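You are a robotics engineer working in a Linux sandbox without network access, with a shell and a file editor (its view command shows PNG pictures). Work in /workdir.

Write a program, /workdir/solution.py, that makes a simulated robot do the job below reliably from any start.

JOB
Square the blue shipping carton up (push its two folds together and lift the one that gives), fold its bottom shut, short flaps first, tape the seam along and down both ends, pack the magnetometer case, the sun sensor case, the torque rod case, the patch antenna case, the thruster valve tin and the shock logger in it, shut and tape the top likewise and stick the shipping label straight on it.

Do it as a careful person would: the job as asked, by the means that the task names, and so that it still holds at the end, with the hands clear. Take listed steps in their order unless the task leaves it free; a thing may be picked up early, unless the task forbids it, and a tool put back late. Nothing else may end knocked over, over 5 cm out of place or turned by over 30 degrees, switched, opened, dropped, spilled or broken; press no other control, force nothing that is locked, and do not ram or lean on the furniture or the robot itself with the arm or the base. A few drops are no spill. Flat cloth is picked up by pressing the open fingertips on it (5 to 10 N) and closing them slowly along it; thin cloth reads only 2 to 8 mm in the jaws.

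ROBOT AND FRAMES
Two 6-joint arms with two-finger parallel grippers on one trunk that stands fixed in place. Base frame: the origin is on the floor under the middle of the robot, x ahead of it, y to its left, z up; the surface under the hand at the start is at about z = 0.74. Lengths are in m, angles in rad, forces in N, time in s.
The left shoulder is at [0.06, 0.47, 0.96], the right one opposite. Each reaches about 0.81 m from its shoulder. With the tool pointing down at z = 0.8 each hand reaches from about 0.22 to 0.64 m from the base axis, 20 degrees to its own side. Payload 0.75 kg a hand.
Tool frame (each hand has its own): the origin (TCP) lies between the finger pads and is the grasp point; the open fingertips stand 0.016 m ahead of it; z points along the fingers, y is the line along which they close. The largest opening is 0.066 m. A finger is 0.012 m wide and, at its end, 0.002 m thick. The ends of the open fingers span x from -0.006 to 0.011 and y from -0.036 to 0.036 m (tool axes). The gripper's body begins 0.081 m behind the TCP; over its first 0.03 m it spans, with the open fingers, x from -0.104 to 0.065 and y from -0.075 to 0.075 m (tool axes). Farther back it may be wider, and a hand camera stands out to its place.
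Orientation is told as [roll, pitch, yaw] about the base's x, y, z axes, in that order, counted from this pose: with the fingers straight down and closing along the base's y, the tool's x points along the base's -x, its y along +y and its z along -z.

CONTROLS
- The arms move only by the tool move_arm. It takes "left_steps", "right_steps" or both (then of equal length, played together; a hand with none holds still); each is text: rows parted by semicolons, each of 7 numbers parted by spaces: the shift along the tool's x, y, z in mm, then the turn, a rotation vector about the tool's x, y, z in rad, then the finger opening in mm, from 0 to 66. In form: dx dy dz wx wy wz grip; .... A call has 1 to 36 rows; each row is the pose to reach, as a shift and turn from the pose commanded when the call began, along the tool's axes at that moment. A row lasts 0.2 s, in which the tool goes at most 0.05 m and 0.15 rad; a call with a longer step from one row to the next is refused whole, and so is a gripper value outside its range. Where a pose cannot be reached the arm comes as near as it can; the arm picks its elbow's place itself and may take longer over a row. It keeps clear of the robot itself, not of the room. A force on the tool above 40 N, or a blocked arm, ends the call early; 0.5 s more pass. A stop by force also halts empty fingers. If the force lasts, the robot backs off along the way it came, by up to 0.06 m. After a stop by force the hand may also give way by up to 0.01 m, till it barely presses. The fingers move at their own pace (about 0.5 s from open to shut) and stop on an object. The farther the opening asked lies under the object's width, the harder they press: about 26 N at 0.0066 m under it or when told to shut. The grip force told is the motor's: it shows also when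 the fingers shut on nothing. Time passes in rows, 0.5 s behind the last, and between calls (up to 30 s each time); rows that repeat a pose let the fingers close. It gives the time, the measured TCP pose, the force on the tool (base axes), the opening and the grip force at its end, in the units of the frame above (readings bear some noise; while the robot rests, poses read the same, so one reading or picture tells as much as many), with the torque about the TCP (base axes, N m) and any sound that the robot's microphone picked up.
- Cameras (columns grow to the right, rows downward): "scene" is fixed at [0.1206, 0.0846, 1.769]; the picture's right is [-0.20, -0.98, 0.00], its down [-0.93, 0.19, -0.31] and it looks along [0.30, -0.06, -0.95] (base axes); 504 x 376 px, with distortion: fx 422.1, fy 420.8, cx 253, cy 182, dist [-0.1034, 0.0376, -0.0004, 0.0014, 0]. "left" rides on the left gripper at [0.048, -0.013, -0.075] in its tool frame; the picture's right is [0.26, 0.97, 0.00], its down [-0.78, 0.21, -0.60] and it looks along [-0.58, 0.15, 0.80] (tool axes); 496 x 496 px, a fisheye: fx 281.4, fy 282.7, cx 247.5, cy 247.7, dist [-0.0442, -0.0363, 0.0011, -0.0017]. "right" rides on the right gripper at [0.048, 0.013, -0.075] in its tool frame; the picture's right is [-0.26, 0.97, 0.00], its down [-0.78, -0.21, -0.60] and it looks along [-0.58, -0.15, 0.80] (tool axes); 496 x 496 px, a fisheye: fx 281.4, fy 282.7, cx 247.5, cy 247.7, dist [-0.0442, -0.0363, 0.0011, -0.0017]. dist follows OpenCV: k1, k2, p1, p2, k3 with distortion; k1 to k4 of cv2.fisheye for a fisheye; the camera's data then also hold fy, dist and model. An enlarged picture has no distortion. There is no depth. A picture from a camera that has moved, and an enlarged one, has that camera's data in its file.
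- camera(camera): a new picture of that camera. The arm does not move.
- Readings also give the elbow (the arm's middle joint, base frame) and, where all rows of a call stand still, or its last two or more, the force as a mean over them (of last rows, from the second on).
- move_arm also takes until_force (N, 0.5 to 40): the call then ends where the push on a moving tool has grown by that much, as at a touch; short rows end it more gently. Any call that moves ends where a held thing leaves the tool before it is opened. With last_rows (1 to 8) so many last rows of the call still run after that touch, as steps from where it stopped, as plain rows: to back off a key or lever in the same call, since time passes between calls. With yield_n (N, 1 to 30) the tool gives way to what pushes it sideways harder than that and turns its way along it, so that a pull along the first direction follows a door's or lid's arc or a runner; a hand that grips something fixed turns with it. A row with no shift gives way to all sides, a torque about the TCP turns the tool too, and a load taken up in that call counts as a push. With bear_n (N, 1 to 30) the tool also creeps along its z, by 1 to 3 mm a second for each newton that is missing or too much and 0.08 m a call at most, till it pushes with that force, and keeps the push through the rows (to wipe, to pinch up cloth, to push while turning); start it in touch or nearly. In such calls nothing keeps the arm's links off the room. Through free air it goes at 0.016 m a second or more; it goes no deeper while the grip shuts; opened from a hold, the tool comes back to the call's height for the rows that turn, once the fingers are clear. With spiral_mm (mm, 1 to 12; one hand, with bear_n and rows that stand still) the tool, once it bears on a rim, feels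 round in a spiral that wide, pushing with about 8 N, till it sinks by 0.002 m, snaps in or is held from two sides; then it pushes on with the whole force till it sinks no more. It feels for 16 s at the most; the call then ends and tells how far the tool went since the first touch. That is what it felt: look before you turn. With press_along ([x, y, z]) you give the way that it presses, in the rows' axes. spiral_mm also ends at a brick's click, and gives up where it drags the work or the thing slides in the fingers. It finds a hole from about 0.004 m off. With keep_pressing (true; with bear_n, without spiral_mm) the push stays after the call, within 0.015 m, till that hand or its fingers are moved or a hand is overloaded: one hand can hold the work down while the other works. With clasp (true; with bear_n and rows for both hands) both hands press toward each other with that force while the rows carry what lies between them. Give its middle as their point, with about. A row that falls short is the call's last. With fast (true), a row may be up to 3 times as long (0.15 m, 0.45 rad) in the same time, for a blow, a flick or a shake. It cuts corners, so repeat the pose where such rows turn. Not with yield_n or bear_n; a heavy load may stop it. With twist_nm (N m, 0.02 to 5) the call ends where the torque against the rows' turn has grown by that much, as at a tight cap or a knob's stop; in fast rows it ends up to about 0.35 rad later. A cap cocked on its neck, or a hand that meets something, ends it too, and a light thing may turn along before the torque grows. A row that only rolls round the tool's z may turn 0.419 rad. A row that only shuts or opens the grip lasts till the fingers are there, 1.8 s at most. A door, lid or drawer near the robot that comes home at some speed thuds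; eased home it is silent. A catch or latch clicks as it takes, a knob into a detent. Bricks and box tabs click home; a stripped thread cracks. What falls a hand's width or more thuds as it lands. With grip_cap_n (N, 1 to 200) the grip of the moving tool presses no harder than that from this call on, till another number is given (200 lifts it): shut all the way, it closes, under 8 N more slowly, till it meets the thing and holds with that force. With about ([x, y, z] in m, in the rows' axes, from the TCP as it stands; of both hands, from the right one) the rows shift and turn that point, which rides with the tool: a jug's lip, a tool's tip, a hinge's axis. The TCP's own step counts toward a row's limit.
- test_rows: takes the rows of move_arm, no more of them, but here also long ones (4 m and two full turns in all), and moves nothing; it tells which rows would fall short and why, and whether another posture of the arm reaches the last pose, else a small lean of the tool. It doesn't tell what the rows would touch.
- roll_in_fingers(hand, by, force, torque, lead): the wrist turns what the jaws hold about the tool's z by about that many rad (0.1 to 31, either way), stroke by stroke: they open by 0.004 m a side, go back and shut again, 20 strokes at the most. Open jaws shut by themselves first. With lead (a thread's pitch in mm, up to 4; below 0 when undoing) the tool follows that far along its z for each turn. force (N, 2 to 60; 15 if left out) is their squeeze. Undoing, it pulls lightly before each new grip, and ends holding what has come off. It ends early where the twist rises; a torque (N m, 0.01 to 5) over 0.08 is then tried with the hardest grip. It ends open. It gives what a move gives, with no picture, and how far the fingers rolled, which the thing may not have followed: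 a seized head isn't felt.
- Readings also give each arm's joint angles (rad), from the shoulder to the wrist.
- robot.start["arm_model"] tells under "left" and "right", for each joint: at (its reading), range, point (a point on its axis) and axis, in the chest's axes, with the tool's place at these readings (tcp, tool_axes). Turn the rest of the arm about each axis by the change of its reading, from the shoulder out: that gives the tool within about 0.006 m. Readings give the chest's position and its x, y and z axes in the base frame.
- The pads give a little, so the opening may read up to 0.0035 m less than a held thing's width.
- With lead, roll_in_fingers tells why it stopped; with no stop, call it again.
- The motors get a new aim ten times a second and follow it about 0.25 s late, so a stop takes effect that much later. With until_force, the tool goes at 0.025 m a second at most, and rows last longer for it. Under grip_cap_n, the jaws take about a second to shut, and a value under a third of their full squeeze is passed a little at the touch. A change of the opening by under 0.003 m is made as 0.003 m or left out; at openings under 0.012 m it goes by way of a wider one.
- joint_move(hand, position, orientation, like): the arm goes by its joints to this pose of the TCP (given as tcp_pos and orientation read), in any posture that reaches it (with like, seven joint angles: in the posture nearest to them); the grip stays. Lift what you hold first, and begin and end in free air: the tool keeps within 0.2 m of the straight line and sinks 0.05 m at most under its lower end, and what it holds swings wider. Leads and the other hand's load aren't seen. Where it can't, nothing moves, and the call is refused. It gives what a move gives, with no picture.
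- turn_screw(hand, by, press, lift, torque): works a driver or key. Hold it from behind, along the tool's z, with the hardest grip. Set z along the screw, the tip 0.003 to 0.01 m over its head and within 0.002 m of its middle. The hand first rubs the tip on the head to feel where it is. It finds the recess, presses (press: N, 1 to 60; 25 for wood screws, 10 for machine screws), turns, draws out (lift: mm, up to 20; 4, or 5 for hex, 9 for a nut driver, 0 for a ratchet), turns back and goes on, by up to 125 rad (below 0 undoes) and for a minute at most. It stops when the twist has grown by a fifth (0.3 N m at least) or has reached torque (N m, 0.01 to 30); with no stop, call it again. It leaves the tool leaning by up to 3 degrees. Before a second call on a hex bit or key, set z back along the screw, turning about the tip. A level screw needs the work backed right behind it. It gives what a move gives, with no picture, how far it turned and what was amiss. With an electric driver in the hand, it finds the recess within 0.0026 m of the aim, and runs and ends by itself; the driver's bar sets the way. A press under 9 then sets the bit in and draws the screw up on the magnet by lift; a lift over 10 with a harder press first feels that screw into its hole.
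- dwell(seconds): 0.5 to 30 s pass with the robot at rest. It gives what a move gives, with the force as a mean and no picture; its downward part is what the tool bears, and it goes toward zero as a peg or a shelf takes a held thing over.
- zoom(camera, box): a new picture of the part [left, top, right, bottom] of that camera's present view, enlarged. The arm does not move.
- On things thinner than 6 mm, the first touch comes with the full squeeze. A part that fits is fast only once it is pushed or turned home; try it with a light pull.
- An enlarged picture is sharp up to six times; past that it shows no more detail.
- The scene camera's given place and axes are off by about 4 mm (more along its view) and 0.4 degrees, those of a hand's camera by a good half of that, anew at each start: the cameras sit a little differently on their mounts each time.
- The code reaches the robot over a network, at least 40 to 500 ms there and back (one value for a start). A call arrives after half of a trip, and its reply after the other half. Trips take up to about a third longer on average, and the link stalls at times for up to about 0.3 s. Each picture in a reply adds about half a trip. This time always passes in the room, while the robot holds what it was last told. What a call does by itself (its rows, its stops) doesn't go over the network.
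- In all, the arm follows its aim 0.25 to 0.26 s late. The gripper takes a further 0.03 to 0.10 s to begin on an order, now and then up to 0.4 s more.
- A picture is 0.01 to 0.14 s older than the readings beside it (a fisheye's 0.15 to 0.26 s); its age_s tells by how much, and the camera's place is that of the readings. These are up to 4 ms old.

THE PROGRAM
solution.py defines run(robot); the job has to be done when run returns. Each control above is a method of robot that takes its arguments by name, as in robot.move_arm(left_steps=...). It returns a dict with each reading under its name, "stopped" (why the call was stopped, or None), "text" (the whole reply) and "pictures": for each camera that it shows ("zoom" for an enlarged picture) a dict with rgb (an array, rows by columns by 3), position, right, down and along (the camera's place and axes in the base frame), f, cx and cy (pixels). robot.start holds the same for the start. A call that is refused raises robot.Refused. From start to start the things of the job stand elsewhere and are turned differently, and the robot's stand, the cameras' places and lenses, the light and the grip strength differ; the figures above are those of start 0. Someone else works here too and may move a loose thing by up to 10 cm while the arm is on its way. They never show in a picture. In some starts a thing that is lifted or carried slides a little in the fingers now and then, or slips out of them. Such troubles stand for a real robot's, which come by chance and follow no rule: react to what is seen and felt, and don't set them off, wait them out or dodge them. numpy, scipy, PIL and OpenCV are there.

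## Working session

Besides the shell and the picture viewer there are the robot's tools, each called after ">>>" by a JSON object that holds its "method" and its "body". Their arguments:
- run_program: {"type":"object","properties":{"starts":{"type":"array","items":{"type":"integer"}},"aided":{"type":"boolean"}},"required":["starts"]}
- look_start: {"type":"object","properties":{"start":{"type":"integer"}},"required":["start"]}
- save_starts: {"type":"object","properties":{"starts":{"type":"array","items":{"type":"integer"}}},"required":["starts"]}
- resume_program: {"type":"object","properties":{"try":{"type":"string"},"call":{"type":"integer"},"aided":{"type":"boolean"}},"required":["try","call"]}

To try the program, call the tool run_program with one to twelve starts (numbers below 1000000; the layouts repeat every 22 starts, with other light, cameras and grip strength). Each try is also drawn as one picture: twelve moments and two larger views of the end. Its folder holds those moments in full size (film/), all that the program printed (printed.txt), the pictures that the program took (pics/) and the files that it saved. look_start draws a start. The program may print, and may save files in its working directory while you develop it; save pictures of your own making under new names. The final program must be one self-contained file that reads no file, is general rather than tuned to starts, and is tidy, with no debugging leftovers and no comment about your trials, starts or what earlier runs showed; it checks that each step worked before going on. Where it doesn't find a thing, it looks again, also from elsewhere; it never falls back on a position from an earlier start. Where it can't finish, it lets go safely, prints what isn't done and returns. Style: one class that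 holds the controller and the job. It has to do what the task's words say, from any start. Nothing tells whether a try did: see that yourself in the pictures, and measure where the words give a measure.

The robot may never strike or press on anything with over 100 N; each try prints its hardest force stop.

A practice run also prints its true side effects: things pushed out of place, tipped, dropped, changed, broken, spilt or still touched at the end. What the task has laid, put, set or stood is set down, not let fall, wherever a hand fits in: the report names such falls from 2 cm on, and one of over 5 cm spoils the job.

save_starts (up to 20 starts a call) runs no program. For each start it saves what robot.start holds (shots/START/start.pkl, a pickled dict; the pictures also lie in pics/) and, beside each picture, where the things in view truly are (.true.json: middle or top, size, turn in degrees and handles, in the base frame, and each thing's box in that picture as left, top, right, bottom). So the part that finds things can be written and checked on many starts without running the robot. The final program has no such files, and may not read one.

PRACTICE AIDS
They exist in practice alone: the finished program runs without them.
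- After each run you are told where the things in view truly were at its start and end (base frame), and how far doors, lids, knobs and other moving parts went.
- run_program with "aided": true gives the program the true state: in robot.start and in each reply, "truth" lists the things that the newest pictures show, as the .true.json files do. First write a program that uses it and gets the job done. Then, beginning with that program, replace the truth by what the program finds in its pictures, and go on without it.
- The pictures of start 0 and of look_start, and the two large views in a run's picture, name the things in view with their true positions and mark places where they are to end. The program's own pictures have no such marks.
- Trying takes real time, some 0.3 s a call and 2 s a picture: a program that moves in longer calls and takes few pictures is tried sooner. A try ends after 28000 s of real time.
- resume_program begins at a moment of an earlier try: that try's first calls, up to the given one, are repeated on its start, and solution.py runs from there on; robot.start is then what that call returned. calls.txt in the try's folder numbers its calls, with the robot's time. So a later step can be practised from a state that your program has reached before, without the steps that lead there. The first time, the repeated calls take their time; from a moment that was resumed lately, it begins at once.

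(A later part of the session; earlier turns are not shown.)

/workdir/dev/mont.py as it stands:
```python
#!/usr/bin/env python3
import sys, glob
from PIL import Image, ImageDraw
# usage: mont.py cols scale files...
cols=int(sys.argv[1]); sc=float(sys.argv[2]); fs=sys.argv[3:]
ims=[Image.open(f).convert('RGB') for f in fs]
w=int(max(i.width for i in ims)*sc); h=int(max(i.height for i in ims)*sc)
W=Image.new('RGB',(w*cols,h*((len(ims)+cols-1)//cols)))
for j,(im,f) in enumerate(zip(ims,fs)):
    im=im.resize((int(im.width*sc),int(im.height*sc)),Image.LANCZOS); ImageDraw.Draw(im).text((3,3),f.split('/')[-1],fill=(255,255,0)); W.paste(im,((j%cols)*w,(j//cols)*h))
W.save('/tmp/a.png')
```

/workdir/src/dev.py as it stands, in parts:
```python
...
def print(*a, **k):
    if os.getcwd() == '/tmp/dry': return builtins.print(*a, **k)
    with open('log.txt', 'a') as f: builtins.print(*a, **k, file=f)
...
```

```bash
cd /workdir/src; cat 55_carry.py 60_flaps.py tr.py lg.sh mk.sh dry.py dry_more.py dryall.sh; ls /workdir /workdir/runs | tail -30
```

```text
    # ------------------------------------------------------------ moving the carton

    def hull(self):
        """The box round the square carton with its upper flaps straight, in its own frame."""
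        points = corners(carton_boxes(SQUARE, np.zeros(4), self.lower_flaps)).reshape(-1, 3)
        return box((points.min(0) + points.max(0)) / 2, np.ptp(points, axis=0))

    def resting(self, T, lift=0.0):
        """A pose of the carton, raised or lowered until its lowest point is so high over the table."""
        return shifted(T, UP * (TABLE + lift - corners(placed(T, self.hull()))[..., 2].min()))

    def spots(self, places, roll=0):
        """The carton's poses at places (x, y, yaw), with x counted from as near to the robot as the table allows."""
        near = max(self.edge + 0.085, 0.35)
        return [self.resting(upright((near + x, y, 0), rad(yaw)) @ rolled(roll)) for x, y, yaw in places]

    def see_carton(self, flaps=None):
        """Measure where the squared carton is, with its upper flaps at about these angles."""
        self.loosen(CARTON, 0.015, 0.1)
        if flaps is not None:
            self.forget(FOLDS, [0.04] + [0.15] * 4, np.radians((90, *flaps)))
        if not self.see(CARTON, SCENE, 0.02):
            self.find(CARTON, around(self.where(CARTON)[:3, 3], 0.15))

    def clasps(self, side, *poses):
        """Ways to lay the fingers' ends, which alone hold by friction, on a short wall: high up at all these poses."""
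        middle = sum(T[2, :3] * (0.875 - T[2, 3]) for T in poses).clip((0, -0.045, -0.03), (0, 0.045, 0.03))
        return [facing(middle + (side * (LENGTH / 2 + CARD), 0, 0), (-side, 0, 0), y=(0, sign, 0)) @ pitched(pitch)
                for pitch in (8, 0, -8) for sign in (1, -1)]

    def ease_of_clasping(self, T, most=0.9):
        return self.ease_of(*[(self.clasps(side, T), lambda H, hand=hand: {hand: [backed(T @ H, 0.035), T @ H]}, CLASP)
                              for hand, side in SIDES], most=most)

    def roll_over(self, spots, then=None):
        """Lift the carton by its short walls and give it a quarter roll."""
        self.carry(spots, self.clasps, CLASP, CLASP, 0.04, 10, then)

    def slide_lying(self):
        """Nudge the carton on its side to where both hands can clasp it."""
        def grasps(side, start, _):
            up = start[2, :3]
            tip, way = vec(side * (LENGTH / 2 + CARD + 0.005), 0, 0) + up * 0.03, -side * vec(1, 0, 0)
            return [facing(tip, way * math.sin(rad(tilt)) - up * math.cos(rad(tilt)), y=(0, 0, sign))
                    for tilt in (55, 42, 68) for sign in (1, -1)]

        T = self.where(CARTON)
        off = wrap(SQUARE - azimuth(T[:3, 0]))
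        self.carry([shifted(turned(T, UP * off * share, T[:3, 3]), heading(SQUARE - off + off * share / 2) * by)
                    for by in (0, 0.04, -0.04, 0.08, -0.08, 0.12, -0.12) for share in (1, 0.5, 0)],
                   grasps, CLASP, CLASP, then=self.ease_of_clasping)

    def stand_up(self, spots):
        for _ in range(3):
            if self.ease_of_clasping(self.where(CARTON)) < 0.4:
                self.slide_lying()
        self.roll_over(spots)

    def slide_shut(self, spots):
        """Slide the shut carton with each hand astride a corner."""
        def grasps(side, *_):
            out = side * unit((1, -1, 0))
            tip = side * vec(LENGTH / 2 + CARD, -WIDTH / 2 - CARD, 0) + out * (0.005 - CLASP / 2) + UP * 0.02
            return [pointing(tip, -out, tilt, y=np.cross(UP, out) * sign) for tilt in (55, 40) for sign in (1, -1)]

        self.carry(spots, grasps, CLASP, CLASP)

    def slide_open(self, spots, then):
        """Slide the carton by its two standing long flaps."""
        def grasps(side, *_):
            return [pointing(vec(side * along, -side * (WIDTH + CARD) / 2, HINGE[0] + FLAP - 0.035), vec(-side, 0, 0), tilt,
                             y=(0, sign, 0)) for along, tilt in ((0.06, 20), (0.06, 0), (0.08, 40), (0.09, 60), (0, 0)) for sign in (1, -1)]

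        self.carry(spots, grasps, 0.04, 0, 0.003, then=then)

    def carry(self, spots, grasps, wide, narrow, lift=0.0, squeeze=0, then=None):
        """Take the carton in both hands to the best of some spots; then(T) tells how easy the next steps are at one."""
        others = balls_round(self.surroundings(CARTON, "table", "platform"))
        way = {}

        def course(goal):
            start = self.resting(self.where(CARTON))
            between = [self.resting(blend(start, goal, t), lift) for t in np.linspace(0, 1, 9)]
            return [start, *between, self.resting(goal, min(lift, 0.006)), goal]

        def path(grasp, steps):
            poses = [T @ grasp for T in steps[:1] + steps[1:-2:2] + steps[-1:]]
            return [backed(poses[0], back), *poses, backed(poses[-1], back)]

        def plan():
            best = 0, None
            for goal in spots:
                steps, tried = course(goal), {}
                gaps = [clearance(others, placed(T, self.hull())) for T in steps[3:]]
                ease = min(1, 0.2 + min(gaps) / 0.02, gaps[-1] / 0.025)
                try:
                    for hand, side in SIDES:
                        tried[hand] = self.easiest("hold the carton", grasps(side, steps[0], goal),
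                                                   lambda grasp: {hand: path(grasp, steps)}, CARTON,
                                                   opening=wide, least=best[0] * 1.1, most=ease)
                        ease = self.ease
                except Failed:
                    continue
                ease = then(goal, ease) if then else ease
                if ease > best[0]:
                    best = ease, dict(tried, goal=goal)
                if ease > 0.7:
                    break
            if not best[0]:
                raise Failed("there is no way to move the carton")
            way.update(best[1])
            return {hand: (way[hand][1][hand], wide) for hand in HANDS}

        def holding(poses):
            return {hand: [self.pressing(hand, T @ way[hand][0], -side * squeeze * T[:3, 0]) for T in poses]
                    for hand, side in SIDES}

        def beside(T, *gaps):
            return {hand: [backed(T @ way[hand][0], gap) for gap in gaps] for hand in HANDS}

        back = 0.035 if narrow else 0.06
        self.approach(CARTON, plan)
        steps = course(way["goal"])
        self.move(beside(steps[0], 0.008), 0.06)
        self.move(holding(steps[:1]), 0.025)
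        self.set_grip(dict.fromkeys(HANDS, narrow))
        if self.move(holding(steps[1:-1]), 0.08):
            self.move(holding(steps[-1:]), 0.02, rest=1)
        self.set_grip(dict.fromkeys(HANDS, wide))
        self.move(beside(steps[-1], 0.003, back), 0.05)
        self.expect(CARTON, steps[-1])
        self.park(*HANDS)
        self.see_carton(self.flaps())

    # ------------------------------------------------------------ folding the flaps

    def flaps(self):
        return np.degrees(self.state[PART[FOLDS]][1:])

    def at_short_flap(self, hand, T, angle, lean, out=0.0):
        """The inner finger of an open hand on the short flap on its side, and the way in which that flap gives."""
        inward, across = T[:3, 0] * (-1 if hand == LEFT else 1), T[:3, 1]
        along, onward = [inward * math.sin(a) + UP * math.cos(a) for a in (rad(angle), rad(angle + 90))]
        tip = T[:3, 3] - inward * (LENGTH + CARD) / 2 + UP * HINGE[1] + along * 0.05 - onward * (0.003 + out)
        H = pointing(tip, inward, np.interp(angle, (0, 70), (42, 33)), y=T[:3, 0])
        H = H @ pose((0, 0.03 if hand == LEFT else -0.03, 0), rot((0, rad(lean), 0)))
        return H, onward

    def short_flap_path(self, hand, T, lean):
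        return ([self.at_short_flap(hand, T, 0, lean, 0.035)[0]]
                + [self.at_short_flap(hand, T, angle, lean)[0] for angle in (0, 45, 90, 140)])

    def fold_short_flaps(self):
        """Push both short flaps in together, and hold them far past shut until they stay shut."""
        leans = {}

        def plan():
            goals = {}
            for hand in HANDS:
                leans[hand], q = self.easiest("fold the short flaps", (0, -12, 12, -24),
                                              lambda lean: {hand: self.short_flap_path(hand, self.where(CARTON), lean)},
                                              CARTON, opening=0.06)
                goals[hand] = q[hand], 0.06
            return goals

        def push(angles, share, out=0.0, speed=0.06):
            paths = {hand: [] for hand in HANDS}
            for hand, angle in itertools.product(HANDS, angles):
                H, onward = self.at_short_flap(hand, self.where(CARTON), angle, leans[hand], out)
                paths[hand].append(self.pressing(hand, H, onward * share * np.interp(angle, (0, 120, 136), (0, 5, 9))))
            return self.move(paths, speed)

        for seconds in (15, 30, 30):
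            self.approach(CARTON, plan)
            if push(range(0, 137, 8), 1):
                self.call("dwell", seconds=seconds)
            push(range(128, 70, -12), 0.3)
            self.move({hand: shifted(self.aim(hand), UP * 0.09) for hand in HANDS})
            self.forget(FOLDS, value=np.radians((90, 0, 85, 0, 85)))
            self.park(*HANDS)
            self.see_carton((0, 85, 0, 85))
            if self.flaps()[1::2].min() > 76:
                return
        raise Failed("the short flaps don't stay shut")

    def at_long_flap(self, hand, T, angle, lean, out=0.0, along=0.03):
        """Shut fingers on the long flap that is the hand's own, and the way in which that flap gives."""
        inward = vec(0, 1 if hand == LEFT else -1, 0)
        radial, onward = [inward * math.sin(a) + UP * math.cos(a) for a in (rad(angle), rad(angle + 90))]
        tip = (vec(along, 0, HINGE[0]) - inward * (WIDTH + CARD) / 2 + radial * np.interp(angle, (0, 90), (0.065, 0.05))
               - onward * (0.004 + out))
        return T @ pointing(tip, inward, np.interp(angle, (0, 90), (40, 30)), x=(1, 0, 0)) @ pitched(-lean), T[:3, :3] @ onward

    def straddle(self, T):
        """The left hand with a finger on each long flap, near their left ends."""
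        return T @ pointing(vec(0.06, 0, TOP + 0.003), vec(-1, 0, 0), 40, x=(1, 0, 0))

    def beside_seam(self, T, choice):
        """The left hand on its own long flap, out of the tape gun's way."""
        along, turn = choice
        toward = heading(SQUARE + rad(turn))
        return T @ pointing(vec(along, -0.062, TOP + 0.003), toward, 40, x=toward)

    def long_flap_search(self, hand, T):
        def path(lean):
            poses = [self.at_long_flap(hand, T, *at)[0] for at in ((0, lean, 0.035), (45, lean), (90, lean))]
            return {hand: poses + [self.straddle(T) if hand == LEFT else shifted(poses[-1], -0.1 * T[:3, 0])]}

        return (25, 15, 35) if hand == LEFT else (0, -15, 15), path, 0

    def fold_long_flaps(self):
        """Fold both long flaps together, and leave the left hand holding them down."""
        leans = {}

        def plan():
            goals = {}
            for hand in HANDS:
                leans[hand], q = self.easiest("fold the long flaps", *self.long_flap_search(hand, self.where(CARTON))[:2],
                                              CARTON, opening=0)
                goals[hand] = q[hand], 0
            return goals

        def pushing(hand, angle, force, along=0.03):
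            H, onward = self.at_long_flap(hand, T, angle, leans[hand], along=along)
            return self.pressing(hand, H, onward * force)

        self.approach(CARTON, plan)
        T = self.where(CARTON)
        if not self.move({hand: [pushing(hand, angle, angle / 15) for angle in range(0, 91, 6)] for hand in HANDS}, 0.06):
            raise Failed("the long flaps don't fold")
        self.move({RIGHT: [pushing(RIGHT, 90, 4, along) for along in (-0.076, -0.07)]}, 0.05)
        first, turning = self.at_long_flap(LEFT, T, 90, leans[LEFT])[0], []
        for t in np.linspace(0.1, 1, 10):
            H = blend(first, self.straddle(T), t)
            turning.append((self.pressing(LEFT, shifted(H, UP * OPEN / 2 * t * abs(H[2, 1])), -UP * (6 + 6 * t)), OPEN * t))
        self.move({LEFT: turning}, 0.05)
        self.move({RIGHT: shifted(self.at(RIGHT), UP * 0.08 + T[:3, 1] * 0.04)})
        self.forget(FOLDS, [0.02] + [0.03] * 4, np.radians([90] * 5))
def traced(fn, p=(0.4, -0.05, 0.85), split=0):
    def go(s):
        s.quiet = 0; m = s.move
        def mv(paths, *a, **k):
            n = max(len(v) if isinstance(v, list) else 0 for v in paths.values())
            for i in range(0, n, split) if split and n > split else [None]:
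                r = m(paths if i is None else {h: v[i:i + split] for h, v in paths.items()}, *a, **k)
                s.shot(f'm{s.n:03d}' if getattr(s, 'pics', 0) else None, SCENE, p, 0.25); s.told('     ')
                if not r: break
            return r
        s.move = mv
        try: fn(s)
        finally: del s.move
    go.__name__ = getattr(fn, '__name__', 'go')
    return go
def q(s): s.quiet = 1
def pics(s): s.pics = 1
#!/bin/bash
# lg.sh RUN_start [from-pattern]: compact log
sed -n "/${2:-== }/,\$p" /workdir/runs/$1/log.txt | grep -v '^  File\|^    [~a-z]' | sed 's/stopped in row//; s/: the force on the tool passed its limit//; s/(the readings[^|]*|/|/; s/ [a-z]*f=-\?0\b//g' | cut -c1-${W:-200} | awk '/^     /{printf "%s",$0;next}{printf "\n%s",$0}' | sed 's/  */ /g'
#!/bin/bash
cd /workdir/src; cat [0-8][0-9]_*.py dev.py tr.py "$@" > ../solution.py
#!/usr/bin/env python3
# dry run of solution.py on an ideal robot that always sees what it expects: checks reach, clearance and row sizes
import sys, pickle, json, os, numpy as np
st=int(sys.argv[1]); os.environ['DRY']=f'start{st}'; exec(open('/workdir/solution.py').read())
S0=pickle.load(open(f'/workdir/shots/{st}/start.pkl','rb')); TR={t['name']:t for t in json.load(open(f'/workdir/shots/{st}/pics/000_scene.true.json'))['things']}
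class R:
    class Refused(Exception): pass
    def __init__(s): s.start=dict(S0); s.t=0
    def rep(s):
        r={k:v for k,v in s.start.items() if k!='pictures'}; r.update(stopped=None,time=s.t,text=''); p=s.p
        for h in HANDS:
            if h not in p.joints: continue
            T=backed(forward(h,p.joints[h]),TIP); r[h+'_tcp_pos']=list(T[:3,3]); r[h+'_orientation']=list(Rotation.from_matrix(T[:3,:3]@FINGERS_DOWN).as_euler('xyz')); r[h+'_joint angles']=list(np.insert(p.joints[h]*JOINT_SIGN[h],2,0)); r[h+'_finger_gap']=p.grip[h]
        return r
    def move_arm(s,**k): s.t+=0.2*max(len(v.split(';')) for n,v in k.items() if 'steps' in n)+0.7; return s.rep()
    def joint_move(s,**k): return s.rep()
    def dwell(s,seconds): s.t+=seconds; return s.rep()
    def zoom(s,camera,box):
        p=dict(s.start['pictures'][camera])
        if camera in HANDS: T=forward(camera,s.p.joints[camera])@s.p.mounts[camera]; p.update(position=T[:3,3],right=T[:3,0],down=T[:3,1],along=T[:3,2])
        return dict(s.rep(),pictures={'zoom':p})
_init=Dev.__init__
def init(s,robot,*a): robot.p=s; _init(s,robot,*a)
Dev.__init__=init; Dev.fit=lambda s,n,v,r:(1,s.state.copy(),s.doubt.copy()); Dev.told=lambda s,t='':None
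_send=Packer.send
def send(s,rows,**o):
    for h in rows:
        d=np.abs(np.diff([s.joints[h]]+[q for q,_ in rows[h]],axis=0)).max()
        if d>0.45: print('JUMP',h,d)
    return _send(s,rows,**o)
Packer.send=send
def survey(s):
    L=pickle.load(open('/workdir/dev/layouts.pkl','rb'))[st]; s.park(RIGHT,LEFT); x,y,a=L[CARTON]; u=-heading(rad(a)); s.forget(FOLDS,[.003]*5,(rad(2),0,0,0,0)); s.expect(CARTON,facing(vec(x,y,TABLE)-u*0.085,np.cross(UP,u),x=u))
    for n in (*ITEMS,GUN,LABEL): x,y,a=L[n]; s.expect(n,upright((x,y,TABLE+HEIGHTS[n]),rad(a+90*(n==LABEL))))
    s.fixtures['feeder']=placed(s.where(LABEL),FEEDER); s.edge=L['edge']; s.fixtures['board']=placed(upright((*L['foot'][:2],TABLE),L['foot'][2])@pose(R=rot((0,rad(20),0))),box((0.05,0,0.2),(0.1,0.52,0.4)))
Dev.survey=survey; Dev.calibrate=lambda s:None
if len(sys.argv)<3: Dev.show=lambda s,t='':None
if os.path.exists('/workdir/src/dry_more.py'): exec(open('/workdir/src/dry_more.py').read())
os.makedirs('/tmp/dry',exist_ok=True); os.chdir('/tmp/dry'); r=R(); run(r); print('dry end',st,r.t)
import textwrap
_SRC=open('/workdir/solution.py').read()
def patch(name,*pairs):
    i=_SRC.index('    def '+name+'('); m=re.search(r'\n(    def |    # ---|\S)',_SRC[i+8:]); src=textwrap.dedent(_SRC[i:i+8+m.start()])
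    for a,b in pairs:
        assert a in src,(name,a); src=src.replace(a,b)
    exec(src,globals()); setattr(Packer,name,globals()[name])
patch('lift_fold',(' and span() > LENGTH + WIDTH - 0.015',''),(' and 0.005 < before - span() < 0.024',''))
#!/bin/bash
# dryall.sh [starts]: last lines of dry runs
for s in ${@:-0 1 2 3 4 5 6 7 8 9 10 11 12 13 14 15 16 17 18 19}; do echo $s; done | OMP_NUM_THREADS=1 OPENBLAS_NUM_THREADS=1 xargs -P2 -I{} sh -c '/workdir/src/dry.py {} > /tmp/dry/out{}.txt 2>&1'
for s in ${@:-0 1 2 3 4 5 6 7 8 9 10 11 12 13 14 15 16 17 18 19}; do echo "$s: $(grep '^==' /tmp/dry/out$s.txt | tail -1) $(grep -h 'Failed\|Error\|JUMP\|^NOTE' /tmp/dry/out$s.txt | head -${N:-3} | tr '\n' ' ') $(tail -1 /tmp/dry/out$s.txt | cut -c1-16)"; done
055_start9
056_start3
056_start5
056_start8
057_start3
057_start5
057_start8
058_start5
058_start9
059_start5
060_start5
061_start5
062_start9
063_start0
063_start14
063_start7
063_start9
064_start0
064_start14
064_start7
065_start0
066_start0
067_start0
068_start0
069_start0
070_start0
071_start0
072_start0
073_start0
074_start0
```

View /workdir/start0/pics/000_scene.png

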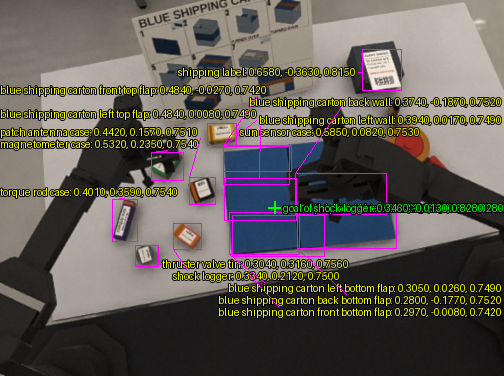

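```bash
cd /workdir; ls; ls dev; ls runs/001* runs/002* runs/003* | head -80; ls runs/074_start0 | head -80
```

```text
dev
pics
runs
shots
solution.py
src
start0
cal1.py
cal2.py
cal3.py
cal4.py
cal5.py
cal6.py
dry.py
e1.py
e10.py
e11.py
e12.py
e13.py
e2.py
e3.py
e4.py
e5.py
e6.py
e7.py
e8.py
e9.py
fit1.py
fit2.py
fit3.py
flaps.py
last.sh
lay.py
lay2.py
layouts.pkl
lib.py
mk.sh
mont.py
off.py
vis.py
runs/002_start7:
calls.txt
carton.png
film
film.png
gun.png
label.png
pics
printed.txt
sign.png
sign1.png
sign2.png
sign3.png
sign4.png
solution.py

runs/003_start7:
a.png
b.png
c.png
calls.txt
d.png
e.png
film
film.png
g.png
pics
printed.txt
solution.py
calls.txt
f0173_tape.png
f0185_tape.png
f0189_tape.png
film
film.png
gu.pkl
log.txt
m190.png
m192.png
m194.png
m196.png
m198.png
m200.png
m203.png
m205.png
m207.png
m209.png
m211.png
m213.png
m216.png
pics
printed.txt
solution.py
ta.pklls: cannot access 'runs/001*': No such file or directory
```

```bash
cd /workdir/src; W=330 ./lg.sh 074_start0 '== <lambda>' | tail -40; grep -n -i "sound\|heard" ../runs/074_start0/calls.txt | head -40; head -c 1500 ../runs/074_start0/calls.txt
```

```text
== <lambda>
 easiest reach the tape gun T {'r': (0.53, [0.1, 0.1, 2.2, 0.0, 0.9, 2.8])}
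 [173] fit tape right 0.83 [ 0.413 -0.403 0.769] 26.7 [-0.1 0.4 -0.6 1.2 1.7 2.1]
[174] t=349 mv | l [ 0.308 -0.065 0.933] e[11 -7 31] F[ 4 1 15] g65.5 | r [ 0.379 -0.438 0.749] e[-1 1 -1] F[2 0 2] g40.0 truth ([0.308, -0.17, 0.876], -31.0, 90) lw=92 lbf=91 bbf=90 fbf=90 bw=88 ftf=1 rw=92 rbf=91 gun [0.417, -0.404, 0.769] 27.0 0
[178] t=356 mv | l [ 0.308 -0.065 0.932] e[10 -7 31] F[ 3 1 16] g65.5 | r [ 0.398 -0.43 0.86 ] e[-1 -1 -2] F[ 0 0 -8] g22.1/11 truth ([0.308, -0.171, 0.876], -31.0, 90) lw=92 lbf=91 bbf=90 fbf=90 bw=88 ftf=1 rw=92 rbf=91 gun [0.436, -0.395, 0.851] 27.0 37
[181] t=361 mv | l [ 0.308 -0.065 0.932] e[10 -7 31] F[ 3 0 16] g65.5 | r [ 0.441 -0.408 0.906] e[1 1 0] F[-6 -2 -2] g21.8/26 truth ([0.308, -0.171, 0.876], -31.0, 90) lw=92 lbf=91 bbf=90 fbf=90 bw=88 ftf=1 rw=92 rbf=91 gun [0.473, -0.377, 0.88] 25.0 59
[183] t=363 mv | l [ 0.308 -0.065 0.932] e[10 -7 31] F[ 3 0 16] g65.5 | r [ 0.441 -0.408 0.937] e[1 1 0] F[ 0 -1 -7] g21.8/26 truth ([0.308, -0.171, 0.876], -31.0, 90) lw=92 lbf=91 bbf=90 fbf=90 bw=88 ftf=1 rw=92 rbf=91 gun [0.473, -0.377, 0.91] 25.0 60
 [185] fit tape scene 0.79 [ 0.467 -0.376 0.913] 25.6 
[187] t=377 mv | l [ 0.307 -0.065 0.932] e[10 -7 31] F[ 4 -1 16] g65.5 | r [ 0.565 -0.202 1.075] e[ 1 -1 1] F[-8 -2 -7] g21.8/25 truth ([0.308, -0.171, 0.876], -31.0, 90) lw=92 lbf=91 bbf=90 fbf=90 bw=88 ftf=1 rw=92 rbf=91 gun [0.564, -0.226, 1.029] 147.0 91
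 truth ([0.308, -0.171, 0.876], -31.0, 90) lw=92 lbf=91 bbf=90 fbf=90 bw=88 ftf=1 rw=92 rbf=91 gun [0.564, -0.226, 1.029] 147.0 91
== >gu
checkpoint gu call 188
== pics
 truth ([0.308, -0.171, 0.876], -31.0, 90) lw=92 lbf=91 bbf=90 fbf=90 bw=88 ftf=1 rw=92 rbf=91 gun [0.564, -0.226, 1.029] 147.0 91
== <lambda>
 [189] fit tape scene 0.75 [ 0.559 -0.223 1.029] 150.2 
[190] t=380 mv | l [ 0.307 -0.065 0.932] e[10 -7 31] F[ 3 1 16] g65.5 | r [ 0.544 -0.188 1.047] e[1 0 0] F[ 8 1 -3] g21.8/25 truth ([0.308, -0.171, 0.876], -31.0, 90) lw=92 lbf=91 bbf=90 fbf=90 bw=88 ftf=1 rw=92 rbf=91 gun [0.544, -0.212, 1.001] 145.0 91
[192] t=385 mv | l [ 0.307 -0.065 0.932] e[ 9 -8 31] F[ 2 1 17] g65.5 | r [ 0.526 -0.179 1.084] e[ 6 -5 0] F[ 3 -1 -8] g22.1/26 truth ([0.307, -0.171, 0.876], -31.0, 90) lw=92 lbf=91 bbf=90 fbf=90 bw=88 ftf=1 rw=92 rbf=91 gun [0.528, -0.204, 1.038] 140.0 92
[194] t=390 mv | l [ 0.307 -0.065 0.932] e[ 9 -8 31] F[ 2 0 16] g65.5 | r [ 0.524 -0.176 1.114] e[ 2 -1 0] F[9 2 0] g21.8/26 truth ([0.307, -0.171, 0.876], -31.0, 90) lw=92 lbf=91 bbf=90 fbf=90 bw=88 ftf=1 rw=92 rbf=91 gun [0.524, -0.2, 1.067] 141.0 92
[196] t=398 mv | l [ 0.307 -0.066 0.932] e[ 9 -8 31] F[ 4 0 17] g65.8 | r [ 0.394 -0.096 1.124] e[ 1 0 12] F[4 3 1] g21.8/26 truth ([0.307, -0.171, 0.876], -31.0, 90) lw=92 lbf=91 bbf=90 fbf=90 bw=88 ftf=1 rw=92 rbf=91 gun [0.404, -0.125, 1.082] 62.0 92
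[198] t=403 mv | l [ 0.38 -0.039 0.973] e[1 0 2] F[ 7 -6 1] g40.0 | r [ 0.393 -0.096 1.124] e[ 0 0 12] F[3 3 0] g21.8/26 truth ([0.304, -0.167, 0.876], -31.0, 90) lw=92 lbf=91 bbf=90 fbf=90 bw=88 ftf=1 rw=92 rbf=91 gun [0.403, -0.125, 1.082] 67.0 93
[200] t=407 mv | l [ 0.376 -0.039 0.929] e[ 1 -8 34] F[ 0 1 26] g38.9 | r [ 0.393 -0.096 1.124] e[ 0 0 12] F[ 2 3 -2] g21.8/26 truth ([0.302, -0.171, 0.876], -31.0, 90) lw=92 lbf=91 bbf=90 fbf=90 bw=88 ftf=1 rw=92 rbf=91 gun [0.402, -0.125, 1.082] 65.0 92
[203] t=420 mv | l [ 0.376 -0.039 0.929] e[ 1 -8 34] F[ 0 0 23] g38.9 | r [0.164 0.044 1.079] e[0 1 4] F[ 2 -6 -2] g22.1/26 truth ([0.302, -0.171, 0.876], -31.0, 90) lw=92 lbf=91 bbf=90 fbf=90 bw=88 ftf=1 rw=92 rbf=90 gun [0.197, 0.001, 1.071] -31.0 90
[205] t=425 mv | l [ 0.376 -0.039 0.929] e[ 1 -8 34] F[ 0 1 23] g38.9 | r [0.11 0.076 1.033] e[-2 1 -2] F[ 0 1 -2] g21.8/26 truth ([0.302, -0.171, 0.876], -31.0, 90) lw=92 lbf=91 bbf=90 fbf=90 bw=88 ftf=1 rw=92 rbf=90 gun [0.144, 0.033, 1.032] -32.0 89
[207] t=430 mv | l [ 0.376 -0.039 0.929] e[ 1 -8 34] F[-1 1 23] g39.2 | r [0.13 0.061 1.001] e[-6 1 -2] F[-4 1 -2] g23.0/26 truth ([0.302, -0.171, 0.876], -31.0, 90) lw=92 lbf=91 bbf=90 fbf=90 bw=88 ftf=1 rw=92 rbf=90 gun [0.162, 0.018, 0.993] -33.0 91
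[209] t=435 mv | l [ 0.377 -0.039 0.929] e[ 1 -8 34] F[-1 1 22] g39.2 | r [0.183 0.032 1.052] e[-5 3 3] F[-3 7 -2] g23.0/26 truth ([0.303, -0.171, 0.876], -31.0, 90) lw=92 lbf=91 bbf=90 fbf=90 bw=88 ftf=1 rw=92 rbf=90 gun [0.208, -0.007, 1.026] -32.0 90
[211] t=440 mv | l [ 0.377 -0.039 0.929] e[ 2 -8 34] F[-1 2 22] g39.2 | r [0.129 0.064 1.119] e[-4 1 0] F[ 0 0 -8] g23.0/27 truth ([0.303, -0.171, 0.876], -31.0, 90) lw=92 lbf=91 bbf=90 fbf=90 bw=88 ftf=1 rw=92 rbf=90 gun [0.158, 0.022, 1.099] -32.0 90
[213] t=443 mv | l [ 0.4 -0.005 0.992] e[0 0 1] F[ 0 0 -4] g40.0 | r [0.129 0.063 1.121] e[-3 1 1] F[ 0 2 -6] g23.0/26 truth ([0.31, -0.161, 0.876], -30.0, 90) lw=92 lbf=91 bbf=90 fbf=90 bw=88 ftf=1 rw=92 rbf=90 gun [0.158, 0.021, 1.1] -33.0 90
 easiest reach the tape gun T {'r': (0.52, [0.1, 0.1, 2.2, -0.0, 0.9, 2.8])}
 easiest swing the tape gun [[0.38, -0.47, 1.01], 72, 1] {'r': (0.57, [0.2, 0.4, 1.4, -0.1, 1.7, 2.9])}
 easiest hold the carton [0, 10] {'l': (0.98, [-1.3, 0.4, 1.4, 0.6, 0.9, -1.1])}
[216] t=457 mv | l [0.15 0.609 1.042] e[ 0 -2 -1] F[2 1 1] g40.0 | r [ 0.528 -0.178 1.149] e[1 0 1] F[-8 -1 -8] g21.8/25 truth ([0.31, -0.161, 0.876], -30.0, 90) lw=92 lbf=91 bbf=90 fbf=90 bw=88 ftf=1 rw=92 rbf=90 gun [0.534, -0.204, 1.102] 114.0 94
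 truth ([0.31, -0.161, 0.876], -30.0, 90) lw=92 lbf=91 bbf=90 fbf=90 bw=88 ftf=1 rw=92 rbf=90 gun [0.534, -0.204, 1.102] 114.0 94
== >ta
checkpoint ta call 217
[217] t=457 end | l [0.15 0.609 1.042] e[ 0 -2 -1] F[2 1 1] g40.0 | r [ 0.528 -0.178 1.149] e[1 0 1] F[-8 -1 -8] g21.8/251 0.8 s joint_move
2 1.8 s joint_move
3 6.3 s move_arm
4 11.8 s move_arm
5 12.0 s zoom
6 12.7 s zoom
7 13.1 s zoom
8 13.4 s zoom
9 14.1 s zoom
10 14.8 s zoom
11 15.5 s zoom
12 16.4 s zoom
13 16.7 s zoom
14 17.1 s zoom
15 17.5 s zoom
16 18.4 s zoom
17 18.8 s zoom
18 19.9 s zoom
19 20.5 s zoom
20 27.9 s move_arm
21 29.1 s dwell
22 29.3 s zoom
23 32.4 s move_arm
24 33.6 s dwell
25 33.8 s zoom
26 36.3 s move_arm
27 37.5 s dwell
28 37.8 s zoom
29 41.7 s move_arm
30 42.9 s dwell
31 43.1 s zoom
32 49.8 s move_arm
33 54.1 s move_arm
34 55.3 s dwell
35 55.6 s zoom
36 58.8 s move_arm
37 60.0 s dwell
38 60.2 s zoom
39 62.9 s move_arm
40 64.1 s dwell
41 64.3 s zoom
42 68.1 s move_arm
43 69.3 s dwell
44 69.5 s zoom
45 73.7 s move_arm
46 78.7 s move_arm
47 82.5 s move_arm
48 83.7 s dwell
49 84.0 s zoom
50 85.5 s dwell
51 85.7 s zoom
52 87.8 s move_arm
53 88.0 s zoom
54 90.1 s move_arm
55 90.3 s zoom
56 92.5 s move_arm
57 92.7 s zoom
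58 94.5 s move_arm
59 94.7 s zoom
60 97.9 s move_arm
61 98.1 s zoom
62 102.8 s move_arm
63 103.0 s zoom
64 105.4 s move_arm
65 105.6 s zoom
66 107.6 s move_arm
67 107.8 s zoom
68 109.9 s move_arm
69 110.1 s zoom
70 113.4 s move_arm
71 118.3 s move_arm
72 118.5 s zoom
73 123.8 s move_arm
74 127.1 s move_arm
75 128.4 s dwell
76 128.6 s zoom
77 130.1 s dwell
78 130.3 s zoom
79 132.6 s move_arm
80 132.8 s zoom
81 134.0 s move_arm
82 134.3 s zoom
83 141.2 s move_arm
84 141.4 s zoom
85 144.1 s move_arm
86 144.3 s zoom
87 152.3 s move_arm
88 153.2 s move_arm
89 153.4 
```

```bash
cd /workdir/runs/002_start7; python3 ../../dev/mont.py 2 1 sign1.png sign2.png sign3.png sign4.png; cp /tmp/a.png /tmp/sign.png; python3 -c "
from PIL import Image
for f in ['sign.png','gun.png','/tmp/sign.png']: print(Image.open(f).size)"
```

```text
(504, 376)
(504, 376)
(1008, 752)
```

View /workdir/runs/002_start7/sign.png

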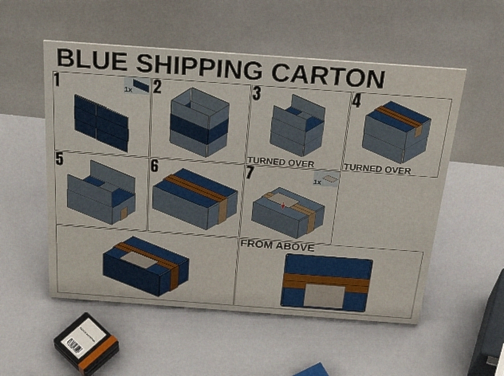

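View /workdir/runs/002_start7/gun.png

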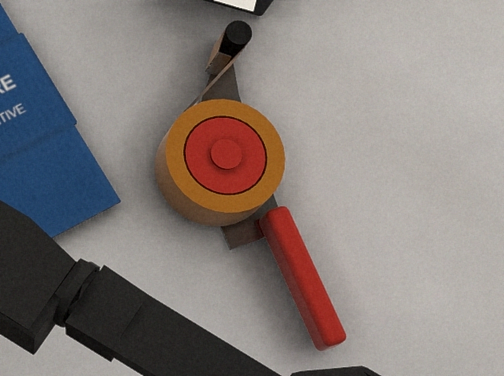

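View /tmp/sign.png

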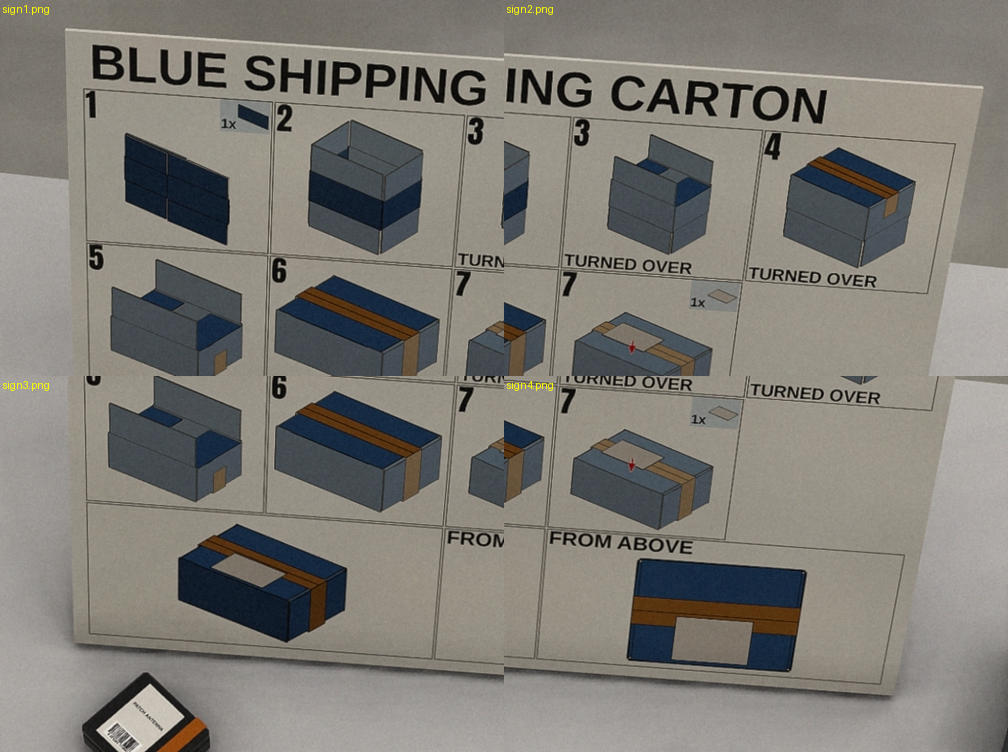

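```bash
cd /workdir/runs; ls 003_start7 012_start2 04[0-9]_* 050_* | tr '\n' ' ' | cut -c1-3500; echo; cat 074_start0/printed.txt | head; ls ../src/old
```

```text
003_start7: a.png b.png c.png calls.txt d.png e.png film film.png g.png pics printed.txt solution.py  012_start2: calls.txt film film.png pics printed.txt solution.py  040_start2: c.png calls.txt d.png e.png film film.png pics printed.txt solution.py t1.pkl  041_start2: a.png b.png c.png calls.txt d.png film film.png l0.png l1.png pics printed.txt solution.py t2.pkl  042_start2: a.png b.png calls.txt d.png film film.png l1.png l2.png pics printed.txt solution.py t2.pkl t3.pkl  043_start2: a.png b.png calls.txt film film.png pics printed.txt solution.py t4.pkl  044_start2: b.png calls.txt film film.png pics printed.txt solution.py t4.pkl  045_start2: b.png calls.txt film film.png pics printed.txt solution.py  046_start2: calls.txt film film.png pics printed.txt solution.py  047_start2: calls.txt film film.png pics printed.txt solution.py  048_start2: b.png c.png calls.txt d.png e.png film film.png pics printed.txt solution.py t5.pkl t6.pkl t7.pkl  049_start2: calls.txt e.png f.png film film.png pics printed.txt solution.py t1.pkl t2.pkl  050_start2: D.pkl calls.txt e.png f.png film film.png pics printed.txt solution.py t1.pkl t2.pkl 

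50_square_v1.py
55_carry_v1.py
x1.py
x10.py
x2.py
x3.py
x4.py
x5.py
x6.py
x7.py
x8.py
x9.py
xg.py
```

```bash
cd /workdir/runs; python3 ../dev/mont.py 3 1 003_start7/{a,b,c,d,e,g}.png; cp /tmp/a.png /tmp/b.png; cd 074_start0; python3 ../../dev/mont.py 4 0.8 m190.png m192.png m194.png m196.png m203.png m205.png m207.png m209.png m211.png m213.png m216.png f0189_tape.png
```

```text
(no output)
```

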